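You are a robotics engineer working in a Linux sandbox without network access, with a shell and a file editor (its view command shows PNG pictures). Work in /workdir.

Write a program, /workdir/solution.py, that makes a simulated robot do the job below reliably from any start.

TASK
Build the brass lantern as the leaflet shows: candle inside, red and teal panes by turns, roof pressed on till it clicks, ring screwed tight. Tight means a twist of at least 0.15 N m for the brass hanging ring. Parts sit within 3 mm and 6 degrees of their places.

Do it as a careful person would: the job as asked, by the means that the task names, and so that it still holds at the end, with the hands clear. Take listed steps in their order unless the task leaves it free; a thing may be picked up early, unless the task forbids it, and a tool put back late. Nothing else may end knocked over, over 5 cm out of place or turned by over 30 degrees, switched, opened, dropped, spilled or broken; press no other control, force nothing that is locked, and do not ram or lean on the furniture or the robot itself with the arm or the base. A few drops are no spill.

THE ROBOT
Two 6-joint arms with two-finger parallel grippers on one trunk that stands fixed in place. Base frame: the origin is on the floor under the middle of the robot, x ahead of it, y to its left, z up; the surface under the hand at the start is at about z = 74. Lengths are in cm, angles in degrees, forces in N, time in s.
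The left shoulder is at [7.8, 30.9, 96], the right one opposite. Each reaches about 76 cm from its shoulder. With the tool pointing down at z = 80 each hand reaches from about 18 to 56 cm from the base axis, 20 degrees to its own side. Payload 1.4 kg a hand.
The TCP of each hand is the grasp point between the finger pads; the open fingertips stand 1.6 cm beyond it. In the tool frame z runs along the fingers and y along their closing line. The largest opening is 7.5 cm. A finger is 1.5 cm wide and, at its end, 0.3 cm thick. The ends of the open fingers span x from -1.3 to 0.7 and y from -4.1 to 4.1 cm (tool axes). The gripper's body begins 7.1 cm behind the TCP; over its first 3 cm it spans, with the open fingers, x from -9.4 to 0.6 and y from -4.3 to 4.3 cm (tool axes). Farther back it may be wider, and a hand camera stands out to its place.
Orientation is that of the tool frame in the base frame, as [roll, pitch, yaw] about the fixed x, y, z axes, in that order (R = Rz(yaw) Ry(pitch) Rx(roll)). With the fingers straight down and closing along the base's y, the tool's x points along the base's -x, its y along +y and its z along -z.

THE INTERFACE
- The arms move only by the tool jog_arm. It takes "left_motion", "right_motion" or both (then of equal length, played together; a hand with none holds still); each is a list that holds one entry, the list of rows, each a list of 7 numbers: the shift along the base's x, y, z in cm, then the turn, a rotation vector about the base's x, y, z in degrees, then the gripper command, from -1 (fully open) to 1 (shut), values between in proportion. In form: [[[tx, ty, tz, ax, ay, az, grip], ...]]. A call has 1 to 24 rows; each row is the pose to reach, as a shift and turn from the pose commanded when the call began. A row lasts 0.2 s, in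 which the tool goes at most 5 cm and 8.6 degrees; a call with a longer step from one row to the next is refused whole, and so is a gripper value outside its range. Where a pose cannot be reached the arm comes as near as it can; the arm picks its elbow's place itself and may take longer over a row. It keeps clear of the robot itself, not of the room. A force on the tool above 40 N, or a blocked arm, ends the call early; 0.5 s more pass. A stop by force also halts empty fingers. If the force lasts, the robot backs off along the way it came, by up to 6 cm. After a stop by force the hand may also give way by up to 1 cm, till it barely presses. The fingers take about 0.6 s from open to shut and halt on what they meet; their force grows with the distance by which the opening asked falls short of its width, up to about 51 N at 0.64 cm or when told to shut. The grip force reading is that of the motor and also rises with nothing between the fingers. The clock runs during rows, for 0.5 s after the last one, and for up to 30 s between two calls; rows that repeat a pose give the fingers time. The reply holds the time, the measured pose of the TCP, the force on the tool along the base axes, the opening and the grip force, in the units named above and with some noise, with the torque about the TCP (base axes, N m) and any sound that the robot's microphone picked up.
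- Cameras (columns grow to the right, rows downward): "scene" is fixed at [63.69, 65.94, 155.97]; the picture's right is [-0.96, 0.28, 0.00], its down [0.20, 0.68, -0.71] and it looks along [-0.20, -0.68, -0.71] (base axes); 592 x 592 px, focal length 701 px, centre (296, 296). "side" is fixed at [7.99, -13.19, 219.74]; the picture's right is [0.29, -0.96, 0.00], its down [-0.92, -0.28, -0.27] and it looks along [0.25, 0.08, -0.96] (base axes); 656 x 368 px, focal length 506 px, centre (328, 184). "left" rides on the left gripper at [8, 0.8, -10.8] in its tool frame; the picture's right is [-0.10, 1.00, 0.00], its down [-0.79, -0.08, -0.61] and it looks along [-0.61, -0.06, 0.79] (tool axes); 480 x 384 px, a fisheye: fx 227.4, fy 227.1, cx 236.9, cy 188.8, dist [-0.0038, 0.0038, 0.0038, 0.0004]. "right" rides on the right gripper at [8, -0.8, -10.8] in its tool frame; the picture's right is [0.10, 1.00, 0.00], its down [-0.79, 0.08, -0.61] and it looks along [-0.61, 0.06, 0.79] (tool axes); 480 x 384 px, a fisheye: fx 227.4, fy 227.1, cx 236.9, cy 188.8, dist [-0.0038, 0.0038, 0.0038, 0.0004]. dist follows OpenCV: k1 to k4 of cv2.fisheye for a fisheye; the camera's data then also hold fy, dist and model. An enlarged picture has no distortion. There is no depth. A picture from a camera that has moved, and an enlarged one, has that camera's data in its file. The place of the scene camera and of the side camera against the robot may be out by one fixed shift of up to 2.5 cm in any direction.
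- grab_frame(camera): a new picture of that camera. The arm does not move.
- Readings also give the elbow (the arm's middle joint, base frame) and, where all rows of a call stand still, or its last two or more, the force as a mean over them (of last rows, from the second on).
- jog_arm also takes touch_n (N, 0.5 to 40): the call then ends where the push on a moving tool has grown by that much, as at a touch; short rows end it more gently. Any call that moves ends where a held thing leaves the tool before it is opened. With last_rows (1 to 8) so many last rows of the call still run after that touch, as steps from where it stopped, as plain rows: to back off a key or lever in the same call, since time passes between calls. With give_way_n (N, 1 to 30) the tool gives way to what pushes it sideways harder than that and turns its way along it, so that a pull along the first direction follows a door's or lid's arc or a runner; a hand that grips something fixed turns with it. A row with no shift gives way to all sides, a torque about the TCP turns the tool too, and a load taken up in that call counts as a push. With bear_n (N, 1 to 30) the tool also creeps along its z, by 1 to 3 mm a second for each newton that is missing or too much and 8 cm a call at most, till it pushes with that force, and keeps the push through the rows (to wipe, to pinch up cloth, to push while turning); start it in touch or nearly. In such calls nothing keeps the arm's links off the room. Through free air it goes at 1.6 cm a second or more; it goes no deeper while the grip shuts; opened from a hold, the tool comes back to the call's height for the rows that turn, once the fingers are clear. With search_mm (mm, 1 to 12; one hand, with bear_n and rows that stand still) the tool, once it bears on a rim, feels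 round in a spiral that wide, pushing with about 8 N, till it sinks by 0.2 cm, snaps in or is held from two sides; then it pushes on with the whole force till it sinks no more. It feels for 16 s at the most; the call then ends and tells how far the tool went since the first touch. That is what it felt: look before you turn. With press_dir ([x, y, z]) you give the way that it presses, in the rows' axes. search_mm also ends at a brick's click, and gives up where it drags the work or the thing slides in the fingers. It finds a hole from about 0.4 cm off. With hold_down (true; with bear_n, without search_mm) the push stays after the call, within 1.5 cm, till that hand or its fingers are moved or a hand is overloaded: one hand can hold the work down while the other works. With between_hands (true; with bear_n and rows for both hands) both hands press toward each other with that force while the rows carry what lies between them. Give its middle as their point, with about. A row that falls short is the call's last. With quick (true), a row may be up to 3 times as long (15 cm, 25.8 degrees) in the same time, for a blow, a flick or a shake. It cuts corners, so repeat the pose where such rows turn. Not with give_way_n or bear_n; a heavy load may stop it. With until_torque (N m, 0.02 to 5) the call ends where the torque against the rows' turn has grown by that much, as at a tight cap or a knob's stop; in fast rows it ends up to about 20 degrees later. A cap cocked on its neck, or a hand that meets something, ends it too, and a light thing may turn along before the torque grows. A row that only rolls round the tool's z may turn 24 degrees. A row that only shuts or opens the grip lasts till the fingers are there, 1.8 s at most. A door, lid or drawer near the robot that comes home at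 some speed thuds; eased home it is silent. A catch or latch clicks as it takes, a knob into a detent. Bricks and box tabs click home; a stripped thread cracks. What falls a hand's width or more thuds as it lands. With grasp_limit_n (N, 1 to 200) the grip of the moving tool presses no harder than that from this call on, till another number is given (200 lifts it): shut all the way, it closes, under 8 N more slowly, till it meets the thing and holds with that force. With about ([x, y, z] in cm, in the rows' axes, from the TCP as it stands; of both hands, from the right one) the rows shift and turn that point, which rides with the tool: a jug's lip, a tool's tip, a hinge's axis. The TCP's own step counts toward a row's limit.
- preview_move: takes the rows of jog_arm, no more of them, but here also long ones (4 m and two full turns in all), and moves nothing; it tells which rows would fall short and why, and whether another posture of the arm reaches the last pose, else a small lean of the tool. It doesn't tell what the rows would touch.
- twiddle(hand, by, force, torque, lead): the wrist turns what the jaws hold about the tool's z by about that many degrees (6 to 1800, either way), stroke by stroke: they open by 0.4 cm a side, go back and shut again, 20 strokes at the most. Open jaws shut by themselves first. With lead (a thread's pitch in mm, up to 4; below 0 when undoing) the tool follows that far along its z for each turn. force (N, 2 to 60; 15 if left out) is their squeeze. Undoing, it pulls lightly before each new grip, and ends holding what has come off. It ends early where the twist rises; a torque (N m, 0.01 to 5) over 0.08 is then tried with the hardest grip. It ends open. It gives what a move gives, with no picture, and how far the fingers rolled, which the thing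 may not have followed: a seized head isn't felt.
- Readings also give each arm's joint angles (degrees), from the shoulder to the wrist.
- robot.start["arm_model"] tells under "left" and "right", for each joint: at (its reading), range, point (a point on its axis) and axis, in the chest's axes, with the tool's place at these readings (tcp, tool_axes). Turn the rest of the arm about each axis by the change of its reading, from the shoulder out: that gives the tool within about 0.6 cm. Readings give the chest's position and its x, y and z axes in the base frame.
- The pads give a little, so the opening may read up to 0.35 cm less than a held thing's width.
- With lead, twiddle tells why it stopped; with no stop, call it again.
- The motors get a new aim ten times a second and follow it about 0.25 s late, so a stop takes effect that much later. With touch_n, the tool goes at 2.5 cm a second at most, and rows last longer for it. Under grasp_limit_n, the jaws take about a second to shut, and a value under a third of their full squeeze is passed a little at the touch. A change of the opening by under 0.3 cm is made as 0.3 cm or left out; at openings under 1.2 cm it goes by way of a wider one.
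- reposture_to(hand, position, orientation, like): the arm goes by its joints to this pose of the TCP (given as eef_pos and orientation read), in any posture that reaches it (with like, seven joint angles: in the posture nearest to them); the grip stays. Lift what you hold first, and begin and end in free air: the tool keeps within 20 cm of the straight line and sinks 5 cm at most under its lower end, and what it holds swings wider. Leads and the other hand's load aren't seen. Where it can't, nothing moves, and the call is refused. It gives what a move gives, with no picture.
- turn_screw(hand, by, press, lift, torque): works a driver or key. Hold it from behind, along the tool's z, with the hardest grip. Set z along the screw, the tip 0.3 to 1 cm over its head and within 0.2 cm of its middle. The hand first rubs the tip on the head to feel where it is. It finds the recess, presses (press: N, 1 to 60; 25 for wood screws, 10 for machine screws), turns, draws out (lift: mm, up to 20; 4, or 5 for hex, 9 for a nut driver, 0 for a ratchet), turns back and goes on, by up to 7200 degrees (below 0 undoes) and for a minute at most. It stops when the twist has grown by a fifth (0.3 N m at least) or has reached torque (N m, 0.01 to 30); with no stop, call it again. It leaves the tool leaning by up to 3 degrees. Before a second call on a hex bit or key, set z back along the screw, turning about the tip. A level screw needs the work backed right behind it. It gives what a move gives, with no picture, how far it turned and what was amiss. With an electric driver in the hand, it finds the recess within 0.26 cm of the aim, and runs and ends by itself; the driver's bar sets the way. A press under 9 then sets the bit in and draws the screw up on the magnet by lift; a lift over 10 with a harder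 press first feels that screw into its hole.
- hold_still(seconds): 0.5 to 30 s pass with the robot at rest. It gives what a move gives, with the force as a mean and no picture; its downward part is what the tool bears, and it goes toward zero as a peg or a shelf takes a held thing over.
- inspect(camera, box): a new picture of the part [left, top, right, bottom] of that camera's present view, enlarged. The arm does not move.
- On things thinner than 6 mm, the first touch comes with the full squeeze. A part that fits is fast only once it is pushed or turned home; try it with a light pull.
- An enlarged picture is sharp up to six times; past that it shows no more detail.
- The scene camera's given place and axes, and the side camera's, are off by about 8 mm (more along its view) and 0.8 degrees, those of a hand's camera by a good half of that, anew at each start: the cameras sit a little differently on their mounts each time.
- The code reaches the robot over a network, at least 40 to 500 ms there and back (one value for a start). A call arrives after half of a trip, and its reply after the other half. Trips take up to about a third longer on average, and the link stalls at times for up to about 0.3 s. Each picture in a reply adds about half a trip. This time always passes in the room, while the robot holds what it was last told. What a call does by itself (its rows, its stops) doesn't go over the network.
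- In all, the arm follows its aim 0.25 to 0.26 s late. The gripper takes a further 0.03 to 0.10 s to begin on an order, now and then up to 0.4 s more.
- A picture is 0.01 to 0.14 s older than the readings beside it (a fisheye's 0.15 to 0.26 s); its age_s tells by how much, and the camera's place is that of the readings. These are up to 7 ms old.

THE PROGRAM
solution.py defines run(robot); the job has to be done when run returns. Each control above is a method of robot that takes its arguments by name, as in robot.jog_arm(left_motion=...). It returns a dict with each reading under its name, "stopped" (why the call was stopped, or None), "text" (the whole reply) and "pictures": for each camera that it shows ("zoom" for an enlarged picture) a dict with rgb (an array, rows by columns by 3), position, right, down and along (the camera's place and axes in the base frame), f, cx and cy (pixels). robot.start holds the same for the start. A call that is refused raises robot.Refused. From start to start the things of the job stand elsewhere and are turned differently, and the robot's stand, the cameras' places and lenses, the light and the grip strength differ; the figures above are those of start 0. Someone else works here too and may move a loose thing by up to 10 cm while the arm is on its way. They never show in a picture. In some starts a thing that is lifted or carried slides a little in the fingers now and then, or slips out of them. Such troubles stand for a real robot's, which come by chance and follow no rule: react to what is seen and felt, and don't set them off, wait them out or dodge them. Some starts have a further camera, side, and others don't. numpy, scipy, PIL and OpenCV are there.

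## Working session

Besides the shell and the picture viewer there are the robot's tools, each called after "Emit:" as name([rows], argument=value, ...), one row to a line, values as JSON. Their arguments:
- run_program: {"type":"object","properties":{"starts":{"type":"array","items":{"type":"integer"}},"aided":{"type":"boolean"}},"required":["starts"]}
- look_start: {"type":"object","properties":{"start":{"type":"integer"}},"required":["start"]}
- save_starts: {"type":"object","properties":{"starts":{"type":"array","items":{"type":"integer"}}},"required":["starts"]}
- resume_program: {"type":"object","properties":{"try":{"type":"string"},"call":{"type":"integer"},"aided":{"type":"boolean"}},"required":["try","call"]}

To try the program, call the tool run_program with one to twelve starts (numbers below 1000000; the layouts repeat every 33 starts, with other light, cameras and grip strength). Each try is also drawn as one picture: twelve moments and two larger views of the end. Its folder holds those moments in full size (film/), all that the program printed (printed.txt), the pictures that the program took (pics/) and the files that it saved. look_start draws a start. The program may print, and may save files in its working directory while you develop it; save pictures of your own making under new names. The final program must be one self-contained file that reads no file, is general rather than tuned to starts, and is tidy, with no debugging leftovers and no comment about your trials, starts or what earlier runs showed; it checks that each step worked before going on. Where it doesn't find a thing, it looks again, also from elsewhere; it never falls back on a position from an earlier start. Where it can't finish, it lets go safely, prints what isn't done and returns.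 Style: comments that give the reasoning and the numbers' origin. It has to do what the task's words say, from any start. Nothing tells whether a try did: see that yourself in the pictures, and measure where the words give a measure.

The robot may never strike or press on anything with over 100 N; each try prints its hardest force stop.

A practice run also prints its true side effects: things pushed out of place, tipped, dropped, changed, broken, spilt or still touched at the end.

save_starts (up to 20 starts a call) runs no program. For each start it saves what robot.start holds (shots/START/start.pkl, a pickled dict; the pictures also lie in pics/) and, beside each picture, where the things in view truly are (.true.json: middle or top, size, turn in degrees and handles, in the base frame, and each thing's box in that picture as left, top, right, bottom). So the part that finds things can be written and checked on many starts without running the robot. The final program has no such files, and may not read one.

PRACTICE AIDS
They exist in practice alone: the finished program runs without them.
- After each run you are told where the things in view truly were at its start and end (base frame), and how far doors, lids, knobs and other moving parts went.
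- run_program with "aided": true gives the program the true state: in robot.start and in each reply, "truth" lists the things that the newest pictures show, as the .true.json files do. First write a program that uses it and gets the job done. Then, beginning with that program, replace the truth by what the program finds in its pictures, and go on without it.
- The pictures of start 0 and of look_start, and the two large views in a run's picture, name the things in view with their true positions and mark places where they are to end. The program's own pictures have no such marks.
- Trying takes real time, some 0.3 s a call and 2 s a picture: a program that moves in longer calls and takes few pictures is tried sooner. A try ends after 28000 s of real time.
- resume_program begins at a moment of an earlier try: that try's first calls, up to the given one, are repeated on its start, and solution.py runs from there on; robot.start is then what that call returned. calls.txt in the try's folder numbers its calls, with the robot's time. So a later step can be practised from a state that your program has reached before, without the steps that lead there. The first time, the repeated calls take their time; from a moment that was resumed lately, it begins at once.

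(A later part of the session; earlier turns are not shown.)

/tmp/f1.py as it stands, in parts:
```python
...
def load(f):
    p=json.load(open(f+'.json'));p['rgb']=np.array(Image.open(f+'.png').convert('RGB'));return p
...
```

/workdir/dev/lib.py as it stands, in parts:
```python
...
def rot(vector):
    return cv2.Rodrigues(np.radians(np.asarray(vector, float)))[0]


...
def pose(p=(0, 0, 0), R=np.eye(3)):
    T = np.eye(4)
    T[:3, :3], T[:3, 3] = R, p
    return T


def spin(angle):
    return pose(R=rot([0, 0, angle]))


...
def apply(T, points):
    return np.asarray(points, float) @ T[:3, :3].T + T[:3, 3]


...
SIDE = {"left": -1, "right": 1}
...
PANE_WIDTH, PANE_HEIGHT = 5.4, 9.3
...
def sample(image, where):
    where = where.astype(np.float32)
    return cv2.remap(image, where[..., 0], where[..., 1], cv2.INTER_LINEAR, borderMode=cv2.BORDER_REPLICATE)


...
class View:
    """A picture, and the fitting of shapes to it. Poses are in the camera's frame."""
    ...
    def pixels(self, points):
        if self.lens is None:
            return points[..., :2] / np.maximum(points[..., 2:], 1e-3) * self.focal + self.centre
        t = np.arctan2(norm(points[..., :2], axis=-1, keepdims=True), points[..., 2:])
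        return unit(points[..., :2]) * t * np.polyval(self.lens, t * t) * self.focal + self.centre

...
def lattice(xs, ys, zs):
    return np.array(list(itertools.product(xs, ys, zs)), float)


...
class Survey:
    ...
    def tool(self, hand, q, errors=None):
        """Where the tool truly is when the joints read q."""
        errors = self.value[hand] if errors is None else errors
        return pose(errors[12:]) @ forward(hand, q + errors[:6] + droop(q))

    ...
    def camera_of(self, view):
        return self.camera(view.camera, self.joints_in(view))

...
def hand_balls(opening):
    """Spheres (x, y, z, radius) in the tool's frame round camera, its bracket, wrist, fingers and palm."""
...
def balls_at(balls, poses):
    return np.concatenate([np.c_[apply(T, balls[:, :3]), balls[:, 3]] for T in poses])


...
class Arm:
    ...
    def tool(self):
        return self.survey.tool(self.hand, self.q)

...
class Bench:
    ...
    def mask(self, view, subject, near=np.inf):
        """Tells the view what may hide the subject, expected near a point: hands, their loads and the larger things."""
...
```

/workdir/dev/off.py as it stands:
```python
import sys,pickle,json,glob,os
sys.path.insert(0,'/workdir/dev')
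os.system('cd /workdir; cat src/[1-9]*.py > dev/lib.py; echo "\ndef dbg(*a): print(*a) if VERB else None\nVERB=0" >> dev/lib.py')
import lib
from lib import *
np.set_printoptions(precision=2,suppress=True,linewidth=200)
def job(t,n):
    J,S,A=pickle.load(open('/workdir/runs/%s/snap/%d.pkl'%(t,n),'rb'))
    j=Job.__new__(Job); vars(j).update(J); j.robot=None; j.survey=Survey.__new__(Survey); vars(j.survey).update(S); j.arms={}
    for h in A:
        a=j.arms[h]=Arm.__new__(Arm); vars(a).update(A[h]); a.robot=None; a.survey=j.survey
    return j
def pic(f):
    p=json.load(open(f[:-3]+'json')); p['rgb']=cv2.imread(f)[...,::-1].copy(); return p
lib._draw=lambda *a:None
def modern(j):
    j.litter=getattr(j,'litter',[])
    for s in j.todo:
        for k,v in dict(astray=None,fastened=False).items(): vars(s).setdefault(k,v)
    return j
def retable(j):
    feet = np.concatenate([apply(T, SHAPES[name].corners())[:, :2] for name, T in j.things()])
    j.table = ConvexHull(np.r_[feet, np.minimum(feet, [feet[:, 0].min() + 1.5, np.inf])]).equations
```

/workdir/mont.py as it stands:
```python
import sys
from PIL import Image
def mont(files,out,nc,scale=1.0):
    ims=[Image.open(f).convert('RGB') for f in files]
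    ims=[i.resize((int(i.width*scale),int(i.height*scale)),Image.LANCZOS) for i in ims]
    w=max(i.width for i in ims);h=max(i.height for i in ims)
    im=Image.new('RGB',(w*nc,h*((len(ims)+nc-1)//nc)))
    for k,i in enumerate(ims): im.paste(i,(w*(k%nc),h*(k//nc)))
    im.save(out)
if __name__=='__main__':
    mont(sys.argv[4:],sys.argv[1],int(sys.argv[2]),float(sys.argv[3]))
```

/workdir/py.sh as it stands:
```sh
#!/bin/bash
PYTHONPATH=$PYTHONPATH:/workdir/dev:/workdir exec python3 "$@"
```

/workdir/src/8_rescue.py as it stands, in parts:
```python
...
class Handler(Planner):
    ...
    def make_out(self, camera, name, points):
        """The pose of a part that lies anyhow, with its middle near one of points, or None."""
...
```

View /tmp/m.jpg

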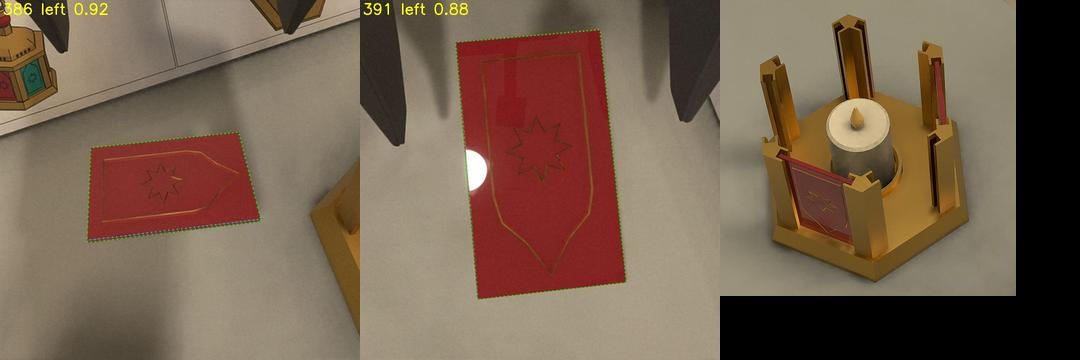

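```bash
cd /workdir && grep -h "make_out.*pane" runs/017_start*/log.txt | wc -l; for t in 0 2 8 13; do grep "make_out.*pane" runs/017_start$t/log.txt | awk -v t=$t '{gsub(/\[/,"",$1); print t, $1, $4, $5, $7}' | tr '\n' ';'; echo; done; grep -n "locate left teal" runs/017_start8/log.txt | head -3;  python3 mont.py /tmp/m.jpg 3 0.6 runs/017_start8/fit/0391.jpg $(grep "locate left teal" runs/017_start8/log.txt | head -1 | awk '{gsub(/\[/,"",$1); printf "runs/017_start8/fit/%04d.jpg",$1}') $(grep "make_out left teal" runs/017_start8/log.txt | head -1 | awk '{gsub(/\[/,"",$1); printf "runs/017_start8/fit/%04d.jpg",$1}')
```

```text
69
0 201 left red [0.85;0 265 left red [0.85;0 292 left red [0.86;0 358 left red [0.83;0 385 left red [0.82;0 450 left teal [0.88;0 580 left teal [0.73;0 611 left teal [0.79;0 728 left teal [0.81;0 863 left teal [0.73;0 872 left teal [0.8;0 899 left teal [0.79;
2 180 left red [0.82;2 272 left red [0.85;2 303 right red [0.82;2 376 left red [0.83;2 405 right red [0.82;2 479 left teal [0.87;2 505 right teal [0.82;2 577 left teal [0.85;2 645 left teal [0.81;2 674 right teal [0.82;
8 169 left red [0.81;8 198 left red [0.8;8 266 left red [0.71;8 294 left red [0.8;8 357 left red [0.76;8 386 left red [0.81;8 410 left red [0.81;8 434 left red [0.81;8 458 left red [0.81;8 558 left teal [0.81;8 585 left teal [0.81;8 651 left teal [0.83;8 685 left teal [0.82;8 769 left teal [0.78;
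13 188 left red [0.25;13 201 left red [0.24;13 208 left red [0.24;13 246 left red [0.26;13 253 left red [0.24;13 260 left red [0.25;13 267 left red [0.26;13 305 left red [0.26;13 312 left red [0.27;13 319 left red [0.23;13 326 left red [0.24;13 364 left red [0.25;13 371 left red [0.24;13 378 left red [0.26;13 385 left red [0.25;13 423 left red [0.24;13 430 left red [0.24;13 437 left red [0.24;13 444 left red [0.24;13 482 left red [0.26;13 489 left red [0.24;13 496 left red [0.23;13 503 left red [0.24;13 546 left red [0.85;13 617 left red [0.25;13 626 left red [0.57;13 975 left teal [0.87;13 1001 left teal [0.79;13 1084 left teal [0.81;13 1110 left teal [0.86;13 1137 left teal [0.79;13 1227 left teal [0.83;13 1254 left teal [0.79;
280:[528 744s]    locate left teal pane 0.64 0.8 [ 0.39  1.31  0.07  1.56 -0.45  2.4 ]
282:[534 753s]    locate left teal pane 0.91 0.86 [-0.54 -0.06 -0.21 -1.32  6.71 -2.41]
297:[564 794s]    locate left teal pane 0.92 0.72 [-0.22  0.09 -0.08  0.52  1.17  0.07]
```

View /tmp/m.jpg

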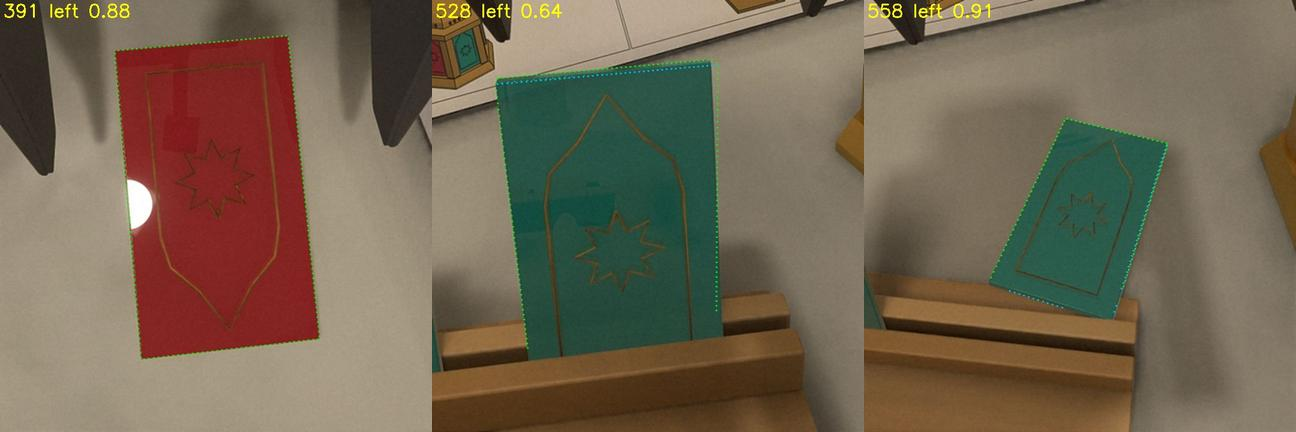

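```bash
cd /workdir && ls runs/017_start8/pics | grep -E "^(3[89]|4[0-6])" | grep png | tr '\n' ' '; cat > /tmp/hb.py <<'E'
from off import *
ims=[]
for t,n,cam in [('017_start8',int(a.split('_')[0]),a.split('_')[1]) for a in sys.argv[1:]]:
    pass
E
sed -n 195,203p runs/017_start8/log.txt | cut -c1-150; sed -n 376,392p runs/017_start8/calls.txt | cut -c1-120
```

```text
385_zoom.png 386_zoom.png 387_zoom.png 388_zoom.png 389_zoom.png 393_scene.png 394_right.png 395_left.png 396_side.png 397_zoom.png 403_zoom.png 423_scene.png 424_right.png 425_left.png 426_side.png 427_zoom.png 432_zoom.png 440_zoom.png 441_zoom.png 442_zoom.png 443_zoom.png 445_zoom.png 448_scene.png 449_right.png 450_left.png 451_side.png 452_zoom.png 457_zoom.png 465_zoom.png 466_zoom.png 467_zoom.png 468_zoom.png 469_zoom.png [386 555s] rescue left 7.51 True 1.09 56.0 [-4.47 78.2  42.91 66.55 56.43 68.67]
[391 570s]    locate left red pane 0.88 1.0 [ 0.38 -0.17  0.53 -0.27  0.11 -0.39]
[392 573s] TROUBLE the left hand met something
[392 573s] ===== red pane
[399 583s]   seen scene frame q 0.89 miss 0.66 [43.63  5.12 -9.7 ] [-0.57  0.12  0.3 ]
[400 583s]   seen scene roof q 0.91 miss 1.88 [ 48.41 -23.57  13.08] [-0.69  0.23  0.08]
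[401 583s]   seen scene rack q 0.85 miss 4.52 [ 42.18  33.46 -24.97] [-0.52 -0.24  0.03]
[402 583s]   seen scene bead q 0.82 miss 3.65 [ 32.22 -20.42  -2.25] [-0.68 -0.02  0.  ]
[403 583s]   seen scene ring q 0.9 miss 0.8 [ 45.47 -41.68  27.25] [-0.83 -0.18  0.25]
376 546.0 s jog_arm
377 546.2 s preview_move
378 548.4 s jog_arm
379 548.6 s preview_move
380 554.0 s jog_arm
381 554.9 s jog_arm
382 555.0 s grab_frame
383 555.2 s grab_frame
384 555.5 s grab_frame
385 555.8 s grab_frame
386 556.1 s inspect
387 562.2 s preview_move
388 564.5 s jog_arm
389 564.6 s preview_move
390 570.0 s jog_arm
391 570.2 s inspect
392 572.8 s jog_arm
```

```bash
cd /workdir && cat > /tmp/hb.py <<'E'
from off import *
ims=[]
for t,n,f in [('017_start8',382,'393_scene'),('017_start8',382,'396_side'),('017_start8',382,'394_right')]:
    j=job(t,n); cam=f.split('_')[1]; p=pic('runs/%s/pics/%s.png'%(t,f)); v=View(cam,p,[1,1,1]); C=j.survey.camera_of(v)
    a=j.arms['left']; B=balls_at(hand_balls(a.opening),[a.tool()]); S=apply(inv(C),B[:,:3]); u=v.pixels(S)
    k=4 if cam=='scene' else 7; im=cv2.resize(p['rgb'],None,fx=k,fy=k,interpolation=cv2.INTER_CUBIC); im=(255*(im/255)**.6).astype('u1')
    for uu,s,r in zip(u,S,B[:,3]): cv2.circle(im,tuple(int(x) for x in (uu+.5)*k),int(k*r*v.focal[0]/norm(s)),(0,255,0),1)
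    c=(u.mean(0)*k).astype(int); im=np.pad(im,((350,350),(350,350),(0,0)))[c[1]:c[1]+700,c[0]:c[0]+700]; ims.append(im)
cv2.imwrite('/tmp/m.jpg',np.hstack(ims)[...,::-1])
E
./py.sh /tmp/hb.py
```

```text
(no output)
```

View /tmp/m.jpg

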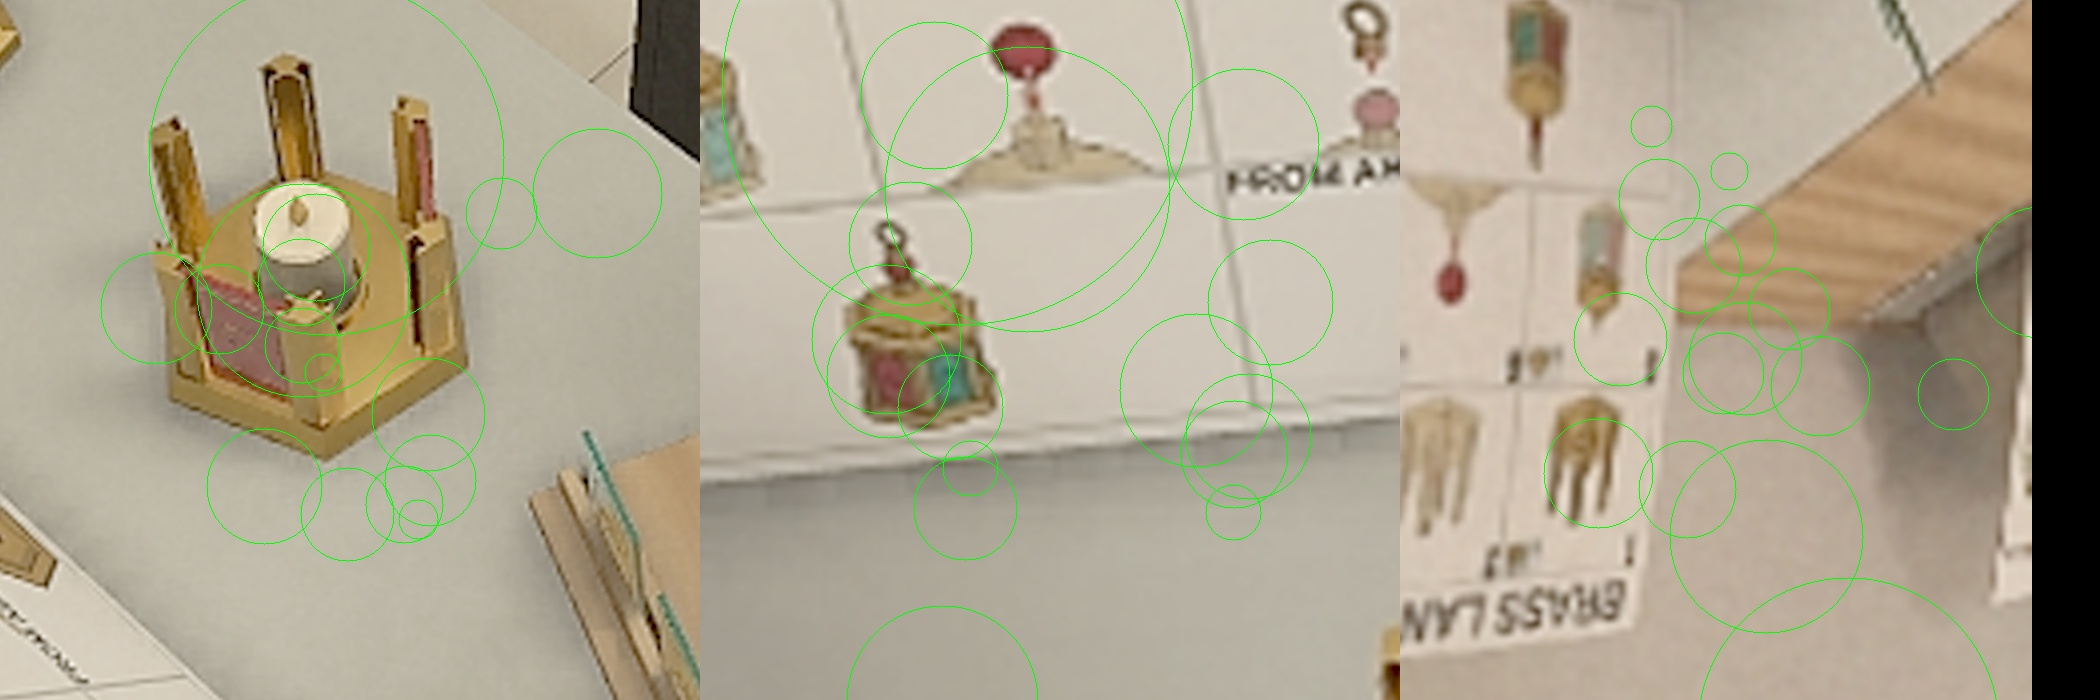

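```bash
cd /workdir && cat >> dev/off.py <<'E'
def picmap(t):
    st,rec=pickle.load(open('/workdir/runs/%s/rec.pkl'%t,'rb'))
    calls=[i+1 for i,(k,kw,o) in enumerate(rec) if k in('grab_frame','inspect')]
    fs=sorted([f for f in glob.glob('/workdir/runs/%s/pics/*.png'%t) if '/000_' not in f],key=lambda f:int(os.path.basename(f).split('_')[0]))
    assert len(fs)==len(calls),(len(fs),len(calls))
    return dict(zip(calls,fs))
E
cat > /tmp/hb.py <<'E'
from off import *
ims=[]
for t,n,cam in [('017_start8',382,'scene'),('017_start8',385,'side'),('017_start8',383,'right')]:
    j=job(t,n); p=pic(picmap(t)[n]); v=View(cam,p,[1,1,1]); C=j.survey.camera_of(v)
    a=j.arms['left']; B=balls_at(hand_balls(a.opening),[a.tool()]); S=apply(inv(C),B[:,:3]); u=v.pixels(S)
    k=2 if cam=='scene' else 4; im=cv2.resize(p['rgb'],None,fx=k,fy=k,interpolation=cv2.INTER_CUBIC); im=(255*(im/255)**.6).astype('u1')
    for uu,s,r in zip(u,S,B[:,3]): cv2.circle(im,tuple(int(x) for x in (uu+.5)*k),int(k*r*v.focal[0]/norm(s)),(0,255,0),1)
    c=(u.mean(0)*k).astype(int); im=np.pad(im,((270,270),(270,270),(0,0)))[c[1]:c[1]+540,c[0]:c[0]+540]; ims.append(im)
cv2.imwrite('/tmp/m.jpg',np.hstack(ims)[...,::-1])
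E
./py.sh /tmp/hb.py
```

```text
(no output)
```

View /tmp/m.jpg

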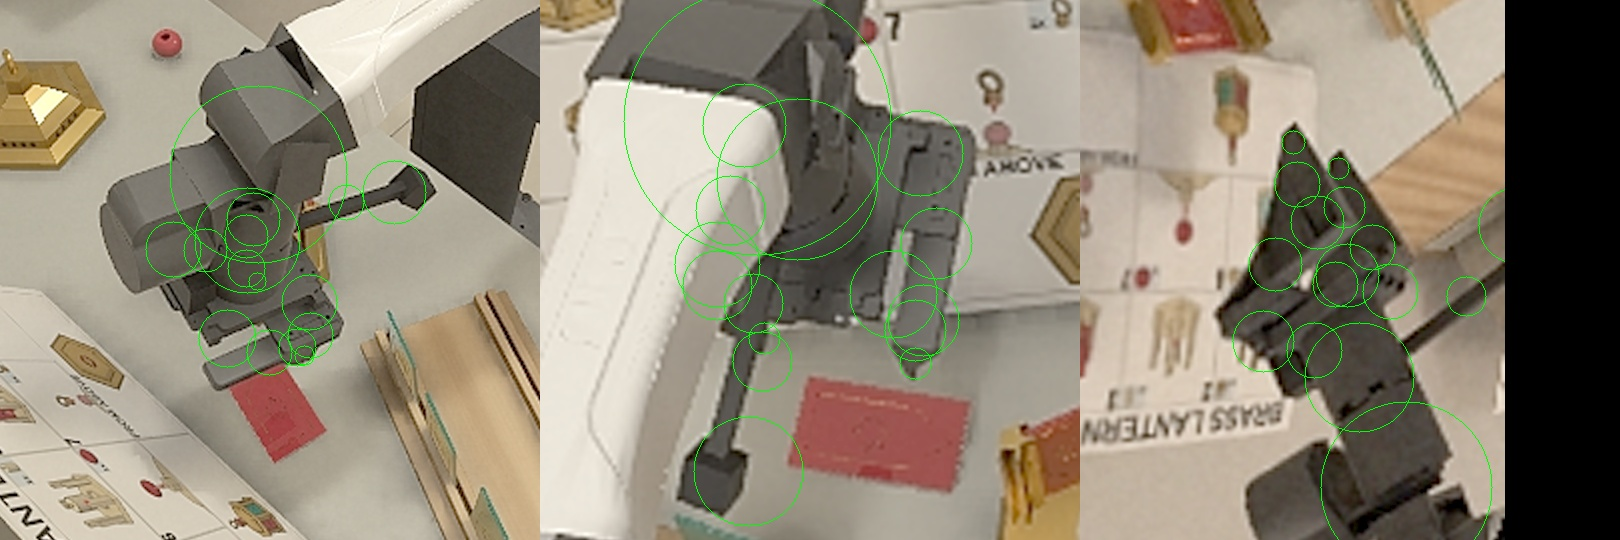

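```bash
cd /workdir && cat > /tmp/hb.py <<'E'
from off import *
ims=[]
for t,n,cam in [('017_start8',382,'scene'),('017_start8',383,'right'),('017_start2',268,'scene'),('017_start2',269,'right'),('017_start0',446,'scene'),('017_start0',447,'right')]:
    j=job(t,n); f=picmap(t)[n]; cam=f.split('_')[-1][:-4]; 
    if cam=='zoom': continue
    p=pic(f); v=View(cam,p,[1,1,1]); C=j.survey.camera_of(v)
    a=j.arms['left']; y=a.opening/2
    b=[(-8.4,s*(y+1.2),-7.2,1.7) for s in(-1,1)]+[(*apply(pose([-4.4,0,-16.63])@spin(-SIDE['left']*a.q[5]),[-7,0,0]),4.2)]
    B=balls_at(np.array(b),[a.tool()]); S=apply(inv(C),B[:,:3]); u=v.pixels(S); print(a.q)
    k=2 if cam=='scene' else 4; im=cv2.resize(p['rgb'],None,fx=k,fy=k,interpolation=cv2.INTER_CUBIC); im=(255*(im/255)**.6).astype('u1')
    for uu,s,r in zip(u,S,B[:,3]): cv2.circle(im,tuple(int(x) for x in (uu+.5)*k),int(k*r*v.focal[0]/norm(s)),(0,255,0),1)
    c=(u.mean(0)*k).astype(int); im=np.pad(im,((200,200),(200,200),(0,0)))[c[1]:c[1]+400,c[0]:c[0]+400]
    if im.shape==(400,400,3): ims.append(im)
cv2.imwrite('/tmp/m.jpg',np.hstack(ims[:4])[...,::-1])
E
./py.sh /tmp/hb.py
```

```text
[14.51 42.12 63.72 57.13 87.88  0.58]
[14.51 42.12 63.72 57.13 87.88  0.58]
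[12.89 22.45 82.72 64.   90.71 -5.71]
[12.89 22.45 82.72 64.   90.71 -5.71]
[25.19 33.83 63.06 69.24 86.78 -0.49]
[25.19 33.83 63.06 69.24 86.78 -0.49]
```

View /tmp/m.jpg

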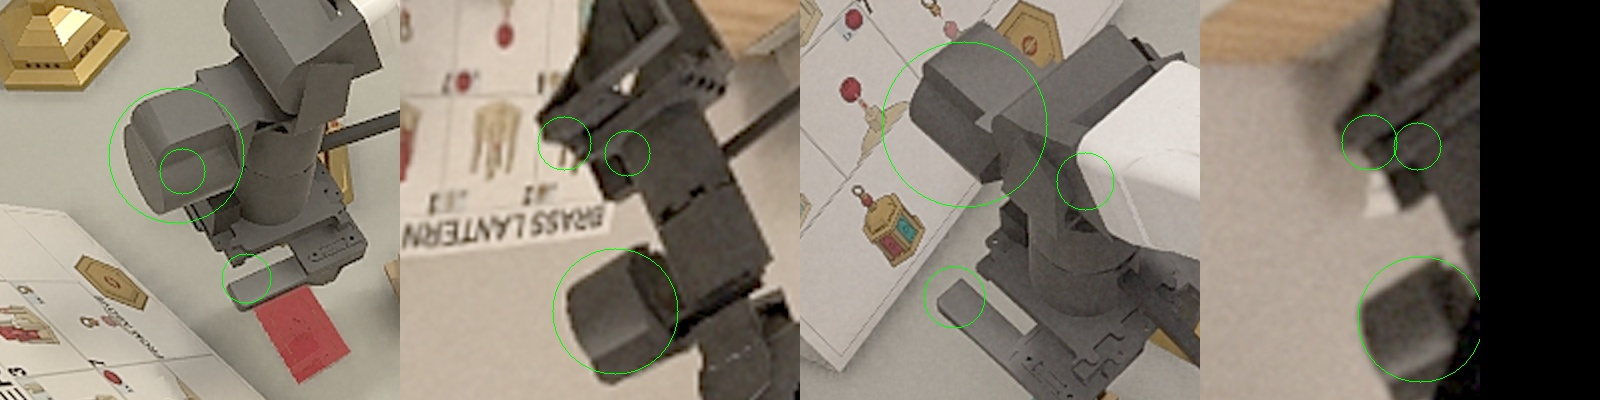

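```bash
cd /workdir && grep -E "make_out.*bead" runs/017_start*/log.txt | cut -c1-170; grep -A28 "DROP bead" runs/017_start13/log.txt | grep -v seen | cut -c1-170; python3 mont.py /tmp/m.jpg 5 0.4 $(grep "make_out.*bead" runs/017_start13/log.txt | head -5| awk '{gsub(/\[/,"",$1); printf "runs/017_start13/fit/%04d.jpg ",$1}')
```

```text
runs/017_start0/log.txt:[1068 1407s]    make_out right bead [0.79 0.78 0.72 0.71 0.7  0.69 0.68 0.68] 19 0.88 1.0 -0.11 [ 35.24 -17.67  75.33] 0.92 
runs/017_start13/log.txt:[1399 1594s]    make_out right bead [0.7  0.69 0.66 0.65 0.65 0.65 0.65 0.65] 20 0.81 1.0 -0.07 [ 30.82 -19.82  75.74] 108.06 
runs/017_start13/log.txt:[1415 1618s]    make_out right bead [0.6  0.6  0.6  0.59 0.59 0.58 0.58 0.57] 5 0.78 0.87 -0.29 [ 30.33 -20.43  75.93] 129.47 
runs/017_start2/log.txt:[837 1291s]    make_out right bead [0.76 0.74 0.71 0.71 0.7  0.7  0.68 0.68] 23 0.84 1.0 0.19 [ 45.03 -26.6   75.01] 0.31 
runs/017_start8/log.txt:[942 1352s]    make_out right bead [0.76 0.72 0.72 0.72 0.7  0.7  0.69 0.68] 0 0.84 1.0 -0.1 [ 32.13 -20.19  75.33] 1.24 
runs/017_start8/log.txt:[974 1395s]    make_out right bead [0.72 0.53 0.52 0.52 0.5  0.49 0.48 0.48] 12 0.76 1.0 0.17 [ 38.58 -20.21  75.47] 53.2 
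[1380 1575s] DROP bead [ 31.68 -17.71  81.65]
[1381 1578s] TROUBLE the held thing left the tool
[1381 1578s] ===== bead
[1391 1589s] > seek bead [ 31.74 -17.78  81.05]
[1399 1594s]    make_out right bead [0.7  0.69 0.66 0.65 0.65 0.65 0.65 0.65] 20 0.81 1.0 -0.07 [ 30.82 -19.82  75.74] 108.06 
[1399 1594s]  TRUTH [31.2, -19.6, 75.2] 0 50.0
[1399 1594s]  SOUGHT [ 30.82 -19.82  75.74] 108.06 [ 0.95 -0.09 -0.31] [0.11 0.99 0.05]
[1399 1594s] rescue right 4.6 True 0.0 72.0 [12.18 57.87 86.16 68.48 75.83 11.93]
[1405 1605s]    locate right bead 0.7 1.0 [ 0.24 -0.23 -0.23 -0.01  7.44  0.  ]
[1412 1615s] shut 3.24 [ 0.32 -0.47 -0.28  1.19  0.18  0.51]
[1414 1618s]    locate right bead 0.55 0.91 [ 0.09 -0.44  0.06  3.86 10.27  0.  ]
[1415 1618s]    make_out right bead [0.6  0.6  0.6  0.59 0.59 0.58 0.58 0.57] 5 0.78 0.87 -0.29 [ 30.33 -20.43  75.93] 129.47 
[1415 1618s] TROUBLE a place is out of the right arm's reach
[1415 1618s] ===== bead
[1424 1630s] TROUBLE a place is out of the right arm's reach
[1424 1630s] ===== bead
[1428 1633s] TROUBLE a place is out of the right arm's reach
[1428 1633s] ===== bead
[1430 1637s]    locate right bead 0.72 0.87 [ 0.04 -0.07 -0.04 -2.2   0.59  0.01]
[1430 1637s] TROUBLE there is no room to set the bead down
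```

View /tmp/m.jpg

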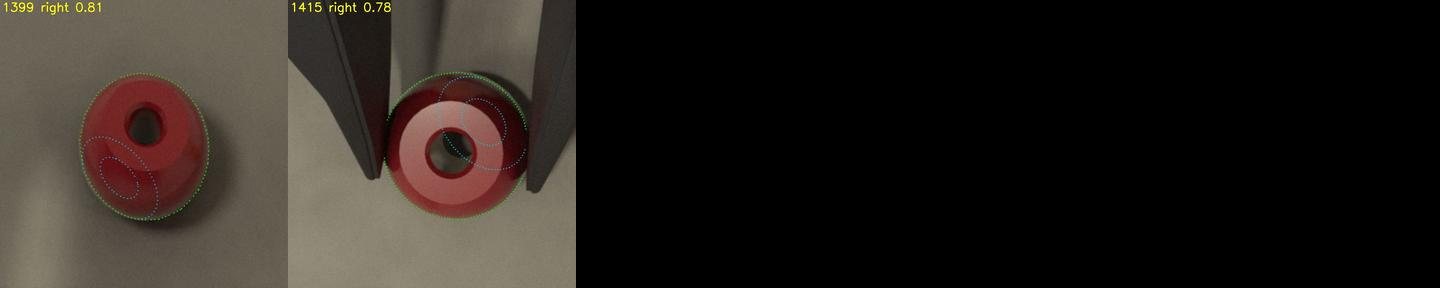

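```bash
cd /workdir && cat > /tmp/orn.py <<'E'
from off import *
import re
# replays make_out on the recorded zooms
class R:
    def __init__(s,p): s.p=p
    def inspect(s,**k): return {'pictures':{'zoom':s.p}}
def cases(pat):
    for t in ('017_start0','017_start2','017_start8','017_start13'):
        pm=picmap(t)
        for l in open('runs/%s/log.txt'%t):
            m=re.match(r'\[(\d+) \d+s\]\s+make_out (\w+) (%s) \[([\d.]+).*\[(.*)\]'%pat,l)
            if m and float(m[4])>.55:
                n=int(m[1]); j=job(t,n); j.robot=R(pic(pm[n])); yield t,n,j,m[2],m[3],np.array(m[5].split(),float)
if __name__=='__main__':
    out=[]
    for t,n,j,cam,name,p in cases(r'\w+ pane'):
        P=j.make_out(cam,name,[p])
        if P is None: continue
        v=View(cam,j.robot.p,j.white[cam]); j.mask(v,name); out.append((t,n,name,cam,j.robot.p,j.white[cam],v.blockers,inv(j.survey.camera_of(v))@P))
    pickle.dump(out,open('/tmp/panes.pkl','wb'))
    ims=[]
    for t,n,name,cam,p,w,b,T in out:
        v=View(cam,p,w); y,z=np.meshgrid(np.arange(-2.7,2.7,.05),np.arange(9.3,0,-.05)); x=0*y+.15*np.sign(inv(T)[0,3])
        ims.append(sample(v.rgb,v.pixels(apply(T,np.stack([x,y,z],-1)))))
    ims+=[0*ims[0]]*(-len(ims)%15)
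    cv2.imwrite('/tmp/m.png',np.vstack([np.hstack(ims[i:i+15]) for i in range(0,len(ims),15)])[...,::-1])
E
time ./py.sh /tmp/orn.py
```

```text
real	2m15.910s
user	2m15.805s
sys	0m0.161s
```

View /tmp/m.png

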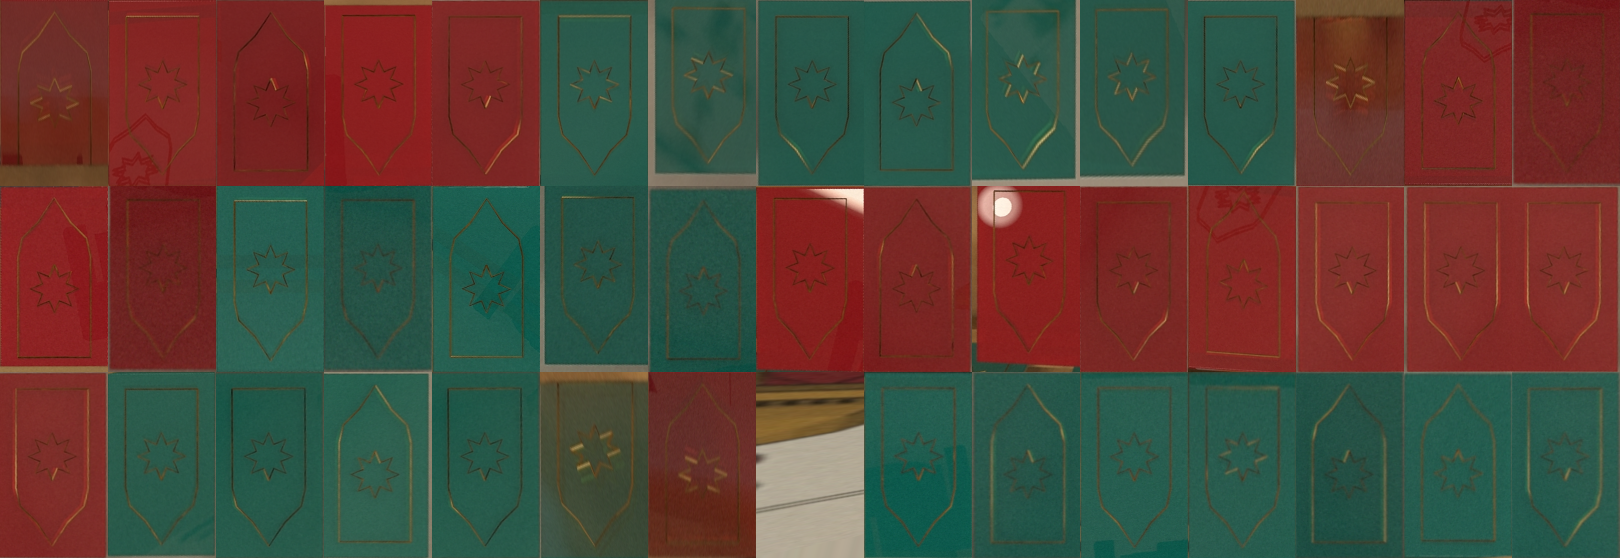

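```bash
cd /workdir && cat > /tmp/orn2.py <<'E'
from off import *
PANE_FLIP = pose([0, 0, PANE_HEIGHT], rot([180, 0, 0]))
def arch_strength(view, T):
    y = np.linspace(-1.6, 1.6, 30)
    arch = np.c_[0 * y, y, np.interp(abs(y), [0, 0.75, 1.62], [8.7, 7.75, 7.0])]
    lines = norm(view.soft - cv2.GaussianBlur(view.soft, (0, 0), 3), axis=2)
    shifts = 0.06 * lattice([0], range(-4, 5), range(-8, 9))[:, None]
    return np.median(sample(lines, view.pixels(apply(T, arch + shifts))), axis=1).max()
r=[]
for t,n,name,cam,p,w,b,T in pickle.load(open('/tmp/panes.pkl','rb')):
    v=View(cam,p,w); r.append(np.log2(arch_strength(v,T)/arch_strength(v,T@PANE_FLIP)))
print(np.reshape(r,(-1,15)).round(1))
E
./py.sh /tmp/orn2.py
```

```text
[[ 1.8 -1.6  2.6 -2.3 -3.1 -2.3 -1.9 -3.2  3.  -2.9 -3.  -3.2 -0.9  1.2 -1.1]
 [ 1.3 -1.  -2.6 -1.8  2.3 -2.4  1.9 -1.8  2.1  0.2 -2.1  1.9 -2.3 -2.1 -2. ]
 [-2.3 -2.2 -2.6  2.4 -2.7 -1.8  0.9  2.7 -2.4  1.8 -2.  -1.6  1.7  2.1 -2.2]]
```

```bash
cd /workdir && grep -n -B12 "caught on its way" runs/017_start0/log.txt | grep -v "seen\|preview" | cut -c1-170 | head -40; n=$(grep -n "caught on its way" runs/017_start0/log.txt | tail -1 | cut -d: -f1); sed -n "$((n+1)),$((n+32))p" runs/017_start0/log.txt | grep -v "seen\|preview" | cut -c1-170
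```

```text
352-[652 846s] short [0.]
353-[658 859s]    locate left teal pane 0.92 0.83 [-0.09 -0.04 -0.04 -0.    0.96 -0.11]
354-[659 859s]    locate left teal pane 0.92 0.84 [0.01 0.   0.   0.04 0.   0.03]
355-[659 859s]    locate left frame 0.86 0.21 [-0.21  0.08  0.14 -0.09  0.36  0.15]
356-[659 859s]   gauge left [-0.04  0.1  -0.2   0.15  0.31 -0.19] [0.05 0.03 0.03]
357-[660 859s]    locate right teal pane 0.9 0.99 [-0.09  0.16 -0.37  0.03 -0.31  0.22]
358-[660 859s]    locate right frame 0.8 0.69 [-0.13 -0.04 -0.08 -0.09  0.15 -0.13]
359-[660 859s]   gauge right [-0.18  0.21 -0.32  0.03 -0.11  0.3 ] [0.06 0.06 0.06]
360-[666 866s]  hover [-0.07 -0.04 -0.09 -0.12  0.14  0.12] room 13.23 lag [ 0.14 -0.03 -0.17 -0.77  0.24  0.1 ]
361-[667 868s]  lower 0 [ 0.37  0.32  0.72  0.38 -0.91  0.32] [0.3 0.  0. ]
362-[668 869s]  lower 0 [ 0.61  0.37  0.55  0.66 -1.46  0.41] [ 0.7 -0.2  0.9]
363:[669 870s] TROUBLE the teal pane caught on its way in
--
371-[683 885s] short [0.]
372-[689 898s]    locate left teal pane 0.92 0.83 [-0.08 -0.02 -0.02 -0.01  0.58 -0.02]
373-[690 898s]    locate left teal pane 0.91 0.84 [ 0.    0.   -0.    0.05 -0.04 -0.  ]
374-[690 898s]    locate left frame 0.85 0.2 [-0.17  0.1   0.13 -0.08  0.4   0.13]
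375-[690 898s]   gauge left [-0.    0.09 -0.2   0.19  0.31 -0.22] [0.05 0.03 0.03]
376-[691 898s]    locate right teal pane 0.91 0.99 [-0.07  0.18 -0.34  0.09 -0.34  0.16]
377-[691 898s]    locate right frame 0.8 0.69 [-0.11 -0.06 -0.06 -0.13  0.13 -0.13]
378-[691 898s]   gauge right [-0.15  0.21 -0.31  0.04 -0.13  0.25] [0.06 0.06 0.06]
379-[697 905s]  hover [-0.   -0.09 -0.04 -0.2   0.03 -0.11] room 13.08 lag [ 0.12 -0.21 -0.13 -0.9  -0.15  0.05]
380-[698 907s]  lower 0 [ 0.41  0.24  0.71  0.27 -0.91  0.08] [-0.2  0.1  0.7]
381-[699 908s]  lower 0 [ 0.64  0.33  0.71  0.54 -1.57  0.19] [ 0.1 -0.1  0.8]
382:[700 909s] TROUBLE the teal pane caught on its way in
--
399-[740 972s]    locate left teal pane 0.92 0.84 [ 0.14  0.01  0.01 -0.26 -0.5   0.08]
400-[740 972s] short [0.]
401-[747 990s]    locate left teal pane 0.92 0.84 [-0.08 -0.04 -0.05  0.01  0.72 -0.12]
402-[748 990s]    locate left teal pane 0.92 0.85 [ 0.    0.    0.    0.02 -0.   -0.01]
403-[748 990s]    locate left frame 0.85 0.19 [-0.18  0.07  0.13 -0.07  0.36  0.13]
404-[748 990s]   gauge left [-0.03  0.08 -0.18  0.14  0.3  -0.21] [0.05 0.03 0.03]
405-[749 990s]    locate right teal pane 0.91 0.97 [-0.31  0.12 -0.32  0.06 -0.23  0.45]
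406-[749 990s]    locate right frame 0.81 0.69 [ 0.07  0.08 -0.08 -0.12  0.15  0.1 ]
407-[749 990s]   gauge right [-0.16  0.17 -0.26  0.03 -0.07  0.31] [0.06 0.06 0.06]
408-[753 995s]  hover [-0.04 -0.02 -0.09 -0.02  0.36 -0.24] room 13.32 lag [ 0.16 -0.49  0.11 -0.99 -0.12  0.19]
409-[754 997s]  lower 0 [ 0.24  0.33  0.84  0.3  -0.68  0.21] [1.1 0.5 0.2]
410-[755 998s]  lower 0 [ 0.43  0.36  0.68  0.54 -1.21  0.31] [-0.6 -0.1  0.1]
411:[756 999s] TROUBLE the teal pane caught on its way in
[756 999s] ===== teal pane
[767 1014s]   FALSE sight scene bead
[770 1014s] short [0.]
[776 1027s]    locate left teal pane 0.92 0.84 [-0.04  0.01  0.05  0.03  0.54  0.05]
[777 1027s]    locate left teal pane 0.92 0.84 [ 0.    0.   -0.    0.01  0.04  0.  ]
[777 1027s]    locate left frame 0.85 0.2 [-0.21  0.1   0.16 -0.11  0.39  0.16]
[777 1027s]   gauge left [-0.04  0.11 -0.23  0.11  0.38 -0.24] [0.05 0.03 0.03]
[778 1027s]    locate right teal pane 0.91 0.99 [-0.09  0.17 -0.38  0.14 -0.3   0.24]
[778 1027s]    locate right frame 0.79 0.69 [-0.1  -0.05 -0.08 -0.11  0.13 -0.12]
[778 1027s]   gauge right [-0.17  0.21 -0.32  0.11 -0.11  0.32] [0.06 0.06 0.06]
[780 1030s]  hover [-0.05 -0.04 -0.12  0.05  0.17 -0.16] room 13.19 lag [ 0.21  0.19 -0.02 -0.73 -0.01  0.02]
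[781 1032s]  lower 0 [ 0.13 -0.04  0.13  0.08 -0.08 -0.23] [-0.9  1.1  0.7]
[783 1035s]  lower 7.5 [-0.    0.06  7.7  -0.24 -0.08 -0.03] [-1.   1.5 -1. ]
[784 1037s]  lower 4.48 [ 0.07 -0.05  4.74 -0.29 -0.08 -0.11] [-2.7  2.8 -0.9]
[789 1040s]    locate right frame 0.83 0.93 [-0.07 -0.07 -0.05 -0.11  0.05 -0.1 ]
[789 1040s]    locate right teal pane 0.87 0.24 [-0.04  0.   -0.01 -0.24  0.15 -0.24]
[789 1040s] ===== teal pane
[789 1040s] short [5.82]
[789 1040s] goal [42.21 -7.96] 103.65 [0. 0. 0. 0.]
[799 1058s] post left 1.56 [42.21 -7.96] 103.65
[810 1075s] short [0.71]
[810 1075s] goal [41.01 -8.22] 102.5 [0. 0. 0. 0.]
[815 1084s] post left 1.56 [41.01 -8.22] 102.5
```

```bash
cd /workdir && grep -h -B8 "isn't seen in its seat" runs/017_start*/log.txt | grep -E "pane|--" | cut -c1-140; grep -c "isn't seen in its seat" runs/017_start*/log.txt
```

```text
[216 306s]    locate right red pane 0.0 0.0 [ 0.  0.  0.  0. -0. -0.]
[217 306s]    locate left red pane 0.0 0.0 [ 0.  0.  0. -0. -0.  0.]
[218 306s]    locate scene red pane 0.27 0.29 [-0.   -0.01  0.01  0.14 -0.3   0.31]
[219 306s]    locate side red pane 0.0 0.0 [ 0.  0.  0. -0. -0.  0.]
[219 306s] TROUBLE the red pane isn't seen in its seat
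--
[709 1115s]    locate right teal pane 0.53 0.51 [-0.07 -0.04 -0.08  0.02 -0.03  0.06]
[710 1115s]    locate left teal pane 0.0 0.0 [-0. -0.  0. -0. -0. -0.]
[711 1115s]    locate scene teal pane 0.0 0.0 [ 0.01 -0.53  0.15 -0.24 -0.05 -0.14]
[712 1115s]    locate side teal pane 0.0 0.0 [ 0. -0.  0.  0. -0.  0.]
[712 1115s] TROUBLE the teal pane isn't seen in its seat
runs/017_start0/log.txt:0
runs/017_start13/log.txt:0
runs/017_start2/log.txt:2
runs/017_start8/log.txt:0
```

```bash
cd /workdir && grep -E "DROP|TRUTH" runs/017_start13/log.txt | cut -c1-100 | awk '!s[$3 $4 $5 $6]++' | head -24; grep -h -A1 "left the\|no longer\|slipped" runs/01[3-6]_start*/log.txt | cut -c1-170 | head -20; python3 mont.py /tmp/m.jpg 1 1 runs/017_start13/pics/000_scene.png
```

```text
[93 110s] DROP candle [35.33 -4.32 92.26]
[112 127s]  TRUTH [34.5, -10.8, 78.3] 0 131.0
[150 188s] DROP red pane [29.26 21.93 91.63]
[216 264s]  TRUTH [10.6, 28.5, 0.1] 90 -99.0
[524 599s] DROP red pane [29.98 22.05 93.77]
[587 683s] DROP red pane [29.92 41.44 96.74]
[953 969s] DROP teal pane [39.02 24.18 96.68]
[975 990s]  TRUTH [35.6, 25.5, 76.3] 90 -89.0
[1001 1033s]  TRUTH [49.3, 17.5, 74.1] 90 164.0
[1063 1135s] DROP teal pane [39.53 33.51 89.84]
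[1084 1156s]  TRUTH [34.0, 33.6, 75.8] 79 -91.0
[1110 1187s]  TRUTH [34.1, 33.6, 75.8] 79 -91.0
[1137 1231s]  TRUTH [49.1, 17.8, 74.1] 90 165.0
[1206 1322s] DROP teal pane [41.81 36.15 88.91]
[1227 1344s]  TRUTH [46.3, 41.3, 74.6] 95 -85.0
[1254 1391s]  TRUTH [49.2, 17.9, 74.1] 90 165.0
[1307 1480s] DROP roof [ 41.2  -20.41  94.6 ]
[1327 1498s]  TRUTH [45.2, -19.2, 79.3] 0 91.0
[1380 1575s] DROP bead [ 31.68 -17.71  81.65]
[1399 1594s]  TRUTH [31.2, -19.6, 75.2] 0 50.0
[40 418s] !! jog_arm ['stopped in row 8 (right hand): the held thing left the tool; the commanded pose is now the measured one']
[41 418s] stroke 25 15 push 8 [-1.51 -0.61 -0.37 -0.35  3.25 14.45] [2.8 2.1 2.8] [ 0.06  0.15 -0.04] 0.61 [41.4, -2.8, 97.1] -11.0 -116.0
--
[54 439s] !! jog_arm ['stopped in row 7 (right hand): the held thing left the tool; the commanded pose is now the measured one']
[55 439s] stroke 31 17 push 8 [-2.76  0.51 -2.22  2.57  6.57 22.97] [ 1.5 -0.4  0. ] [-0.02  0.03 -0.04] 0.0 [41.3, -1.9, 97.1] -19.0 -168.0
--
[265 408s] !! jog_arm ['stopped in row 8 (left hand): the held thing left the tool; the commanded pose is now the measured one']
[265 408s] TROUBLE stopped in row 8 (left hand): the held thing left the tool; the commanded pose is now the measured one
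[265 408s] ===== teal pane
--
[278 353s] !! jog_arm ['stopped in row 6 (right hand): the held thing left the tool; the commanded pose is now the measured one']
[278 353s] TROUBLE stopped in row 6 (right hand): the held thing left the tool; the commanded pose is now the measured one
[278 353s] ===== roof
--
[324 514s] !! jog_arm ['stopped in row 12 (right hand): the held thing left the tool; the commanded pose is now the measured one']
[324 514s] TROUBLE stopped in row 12 (right hand): the held thing left the tool; the commanded pose is now the measured one
[324 514s] ===== roof
```

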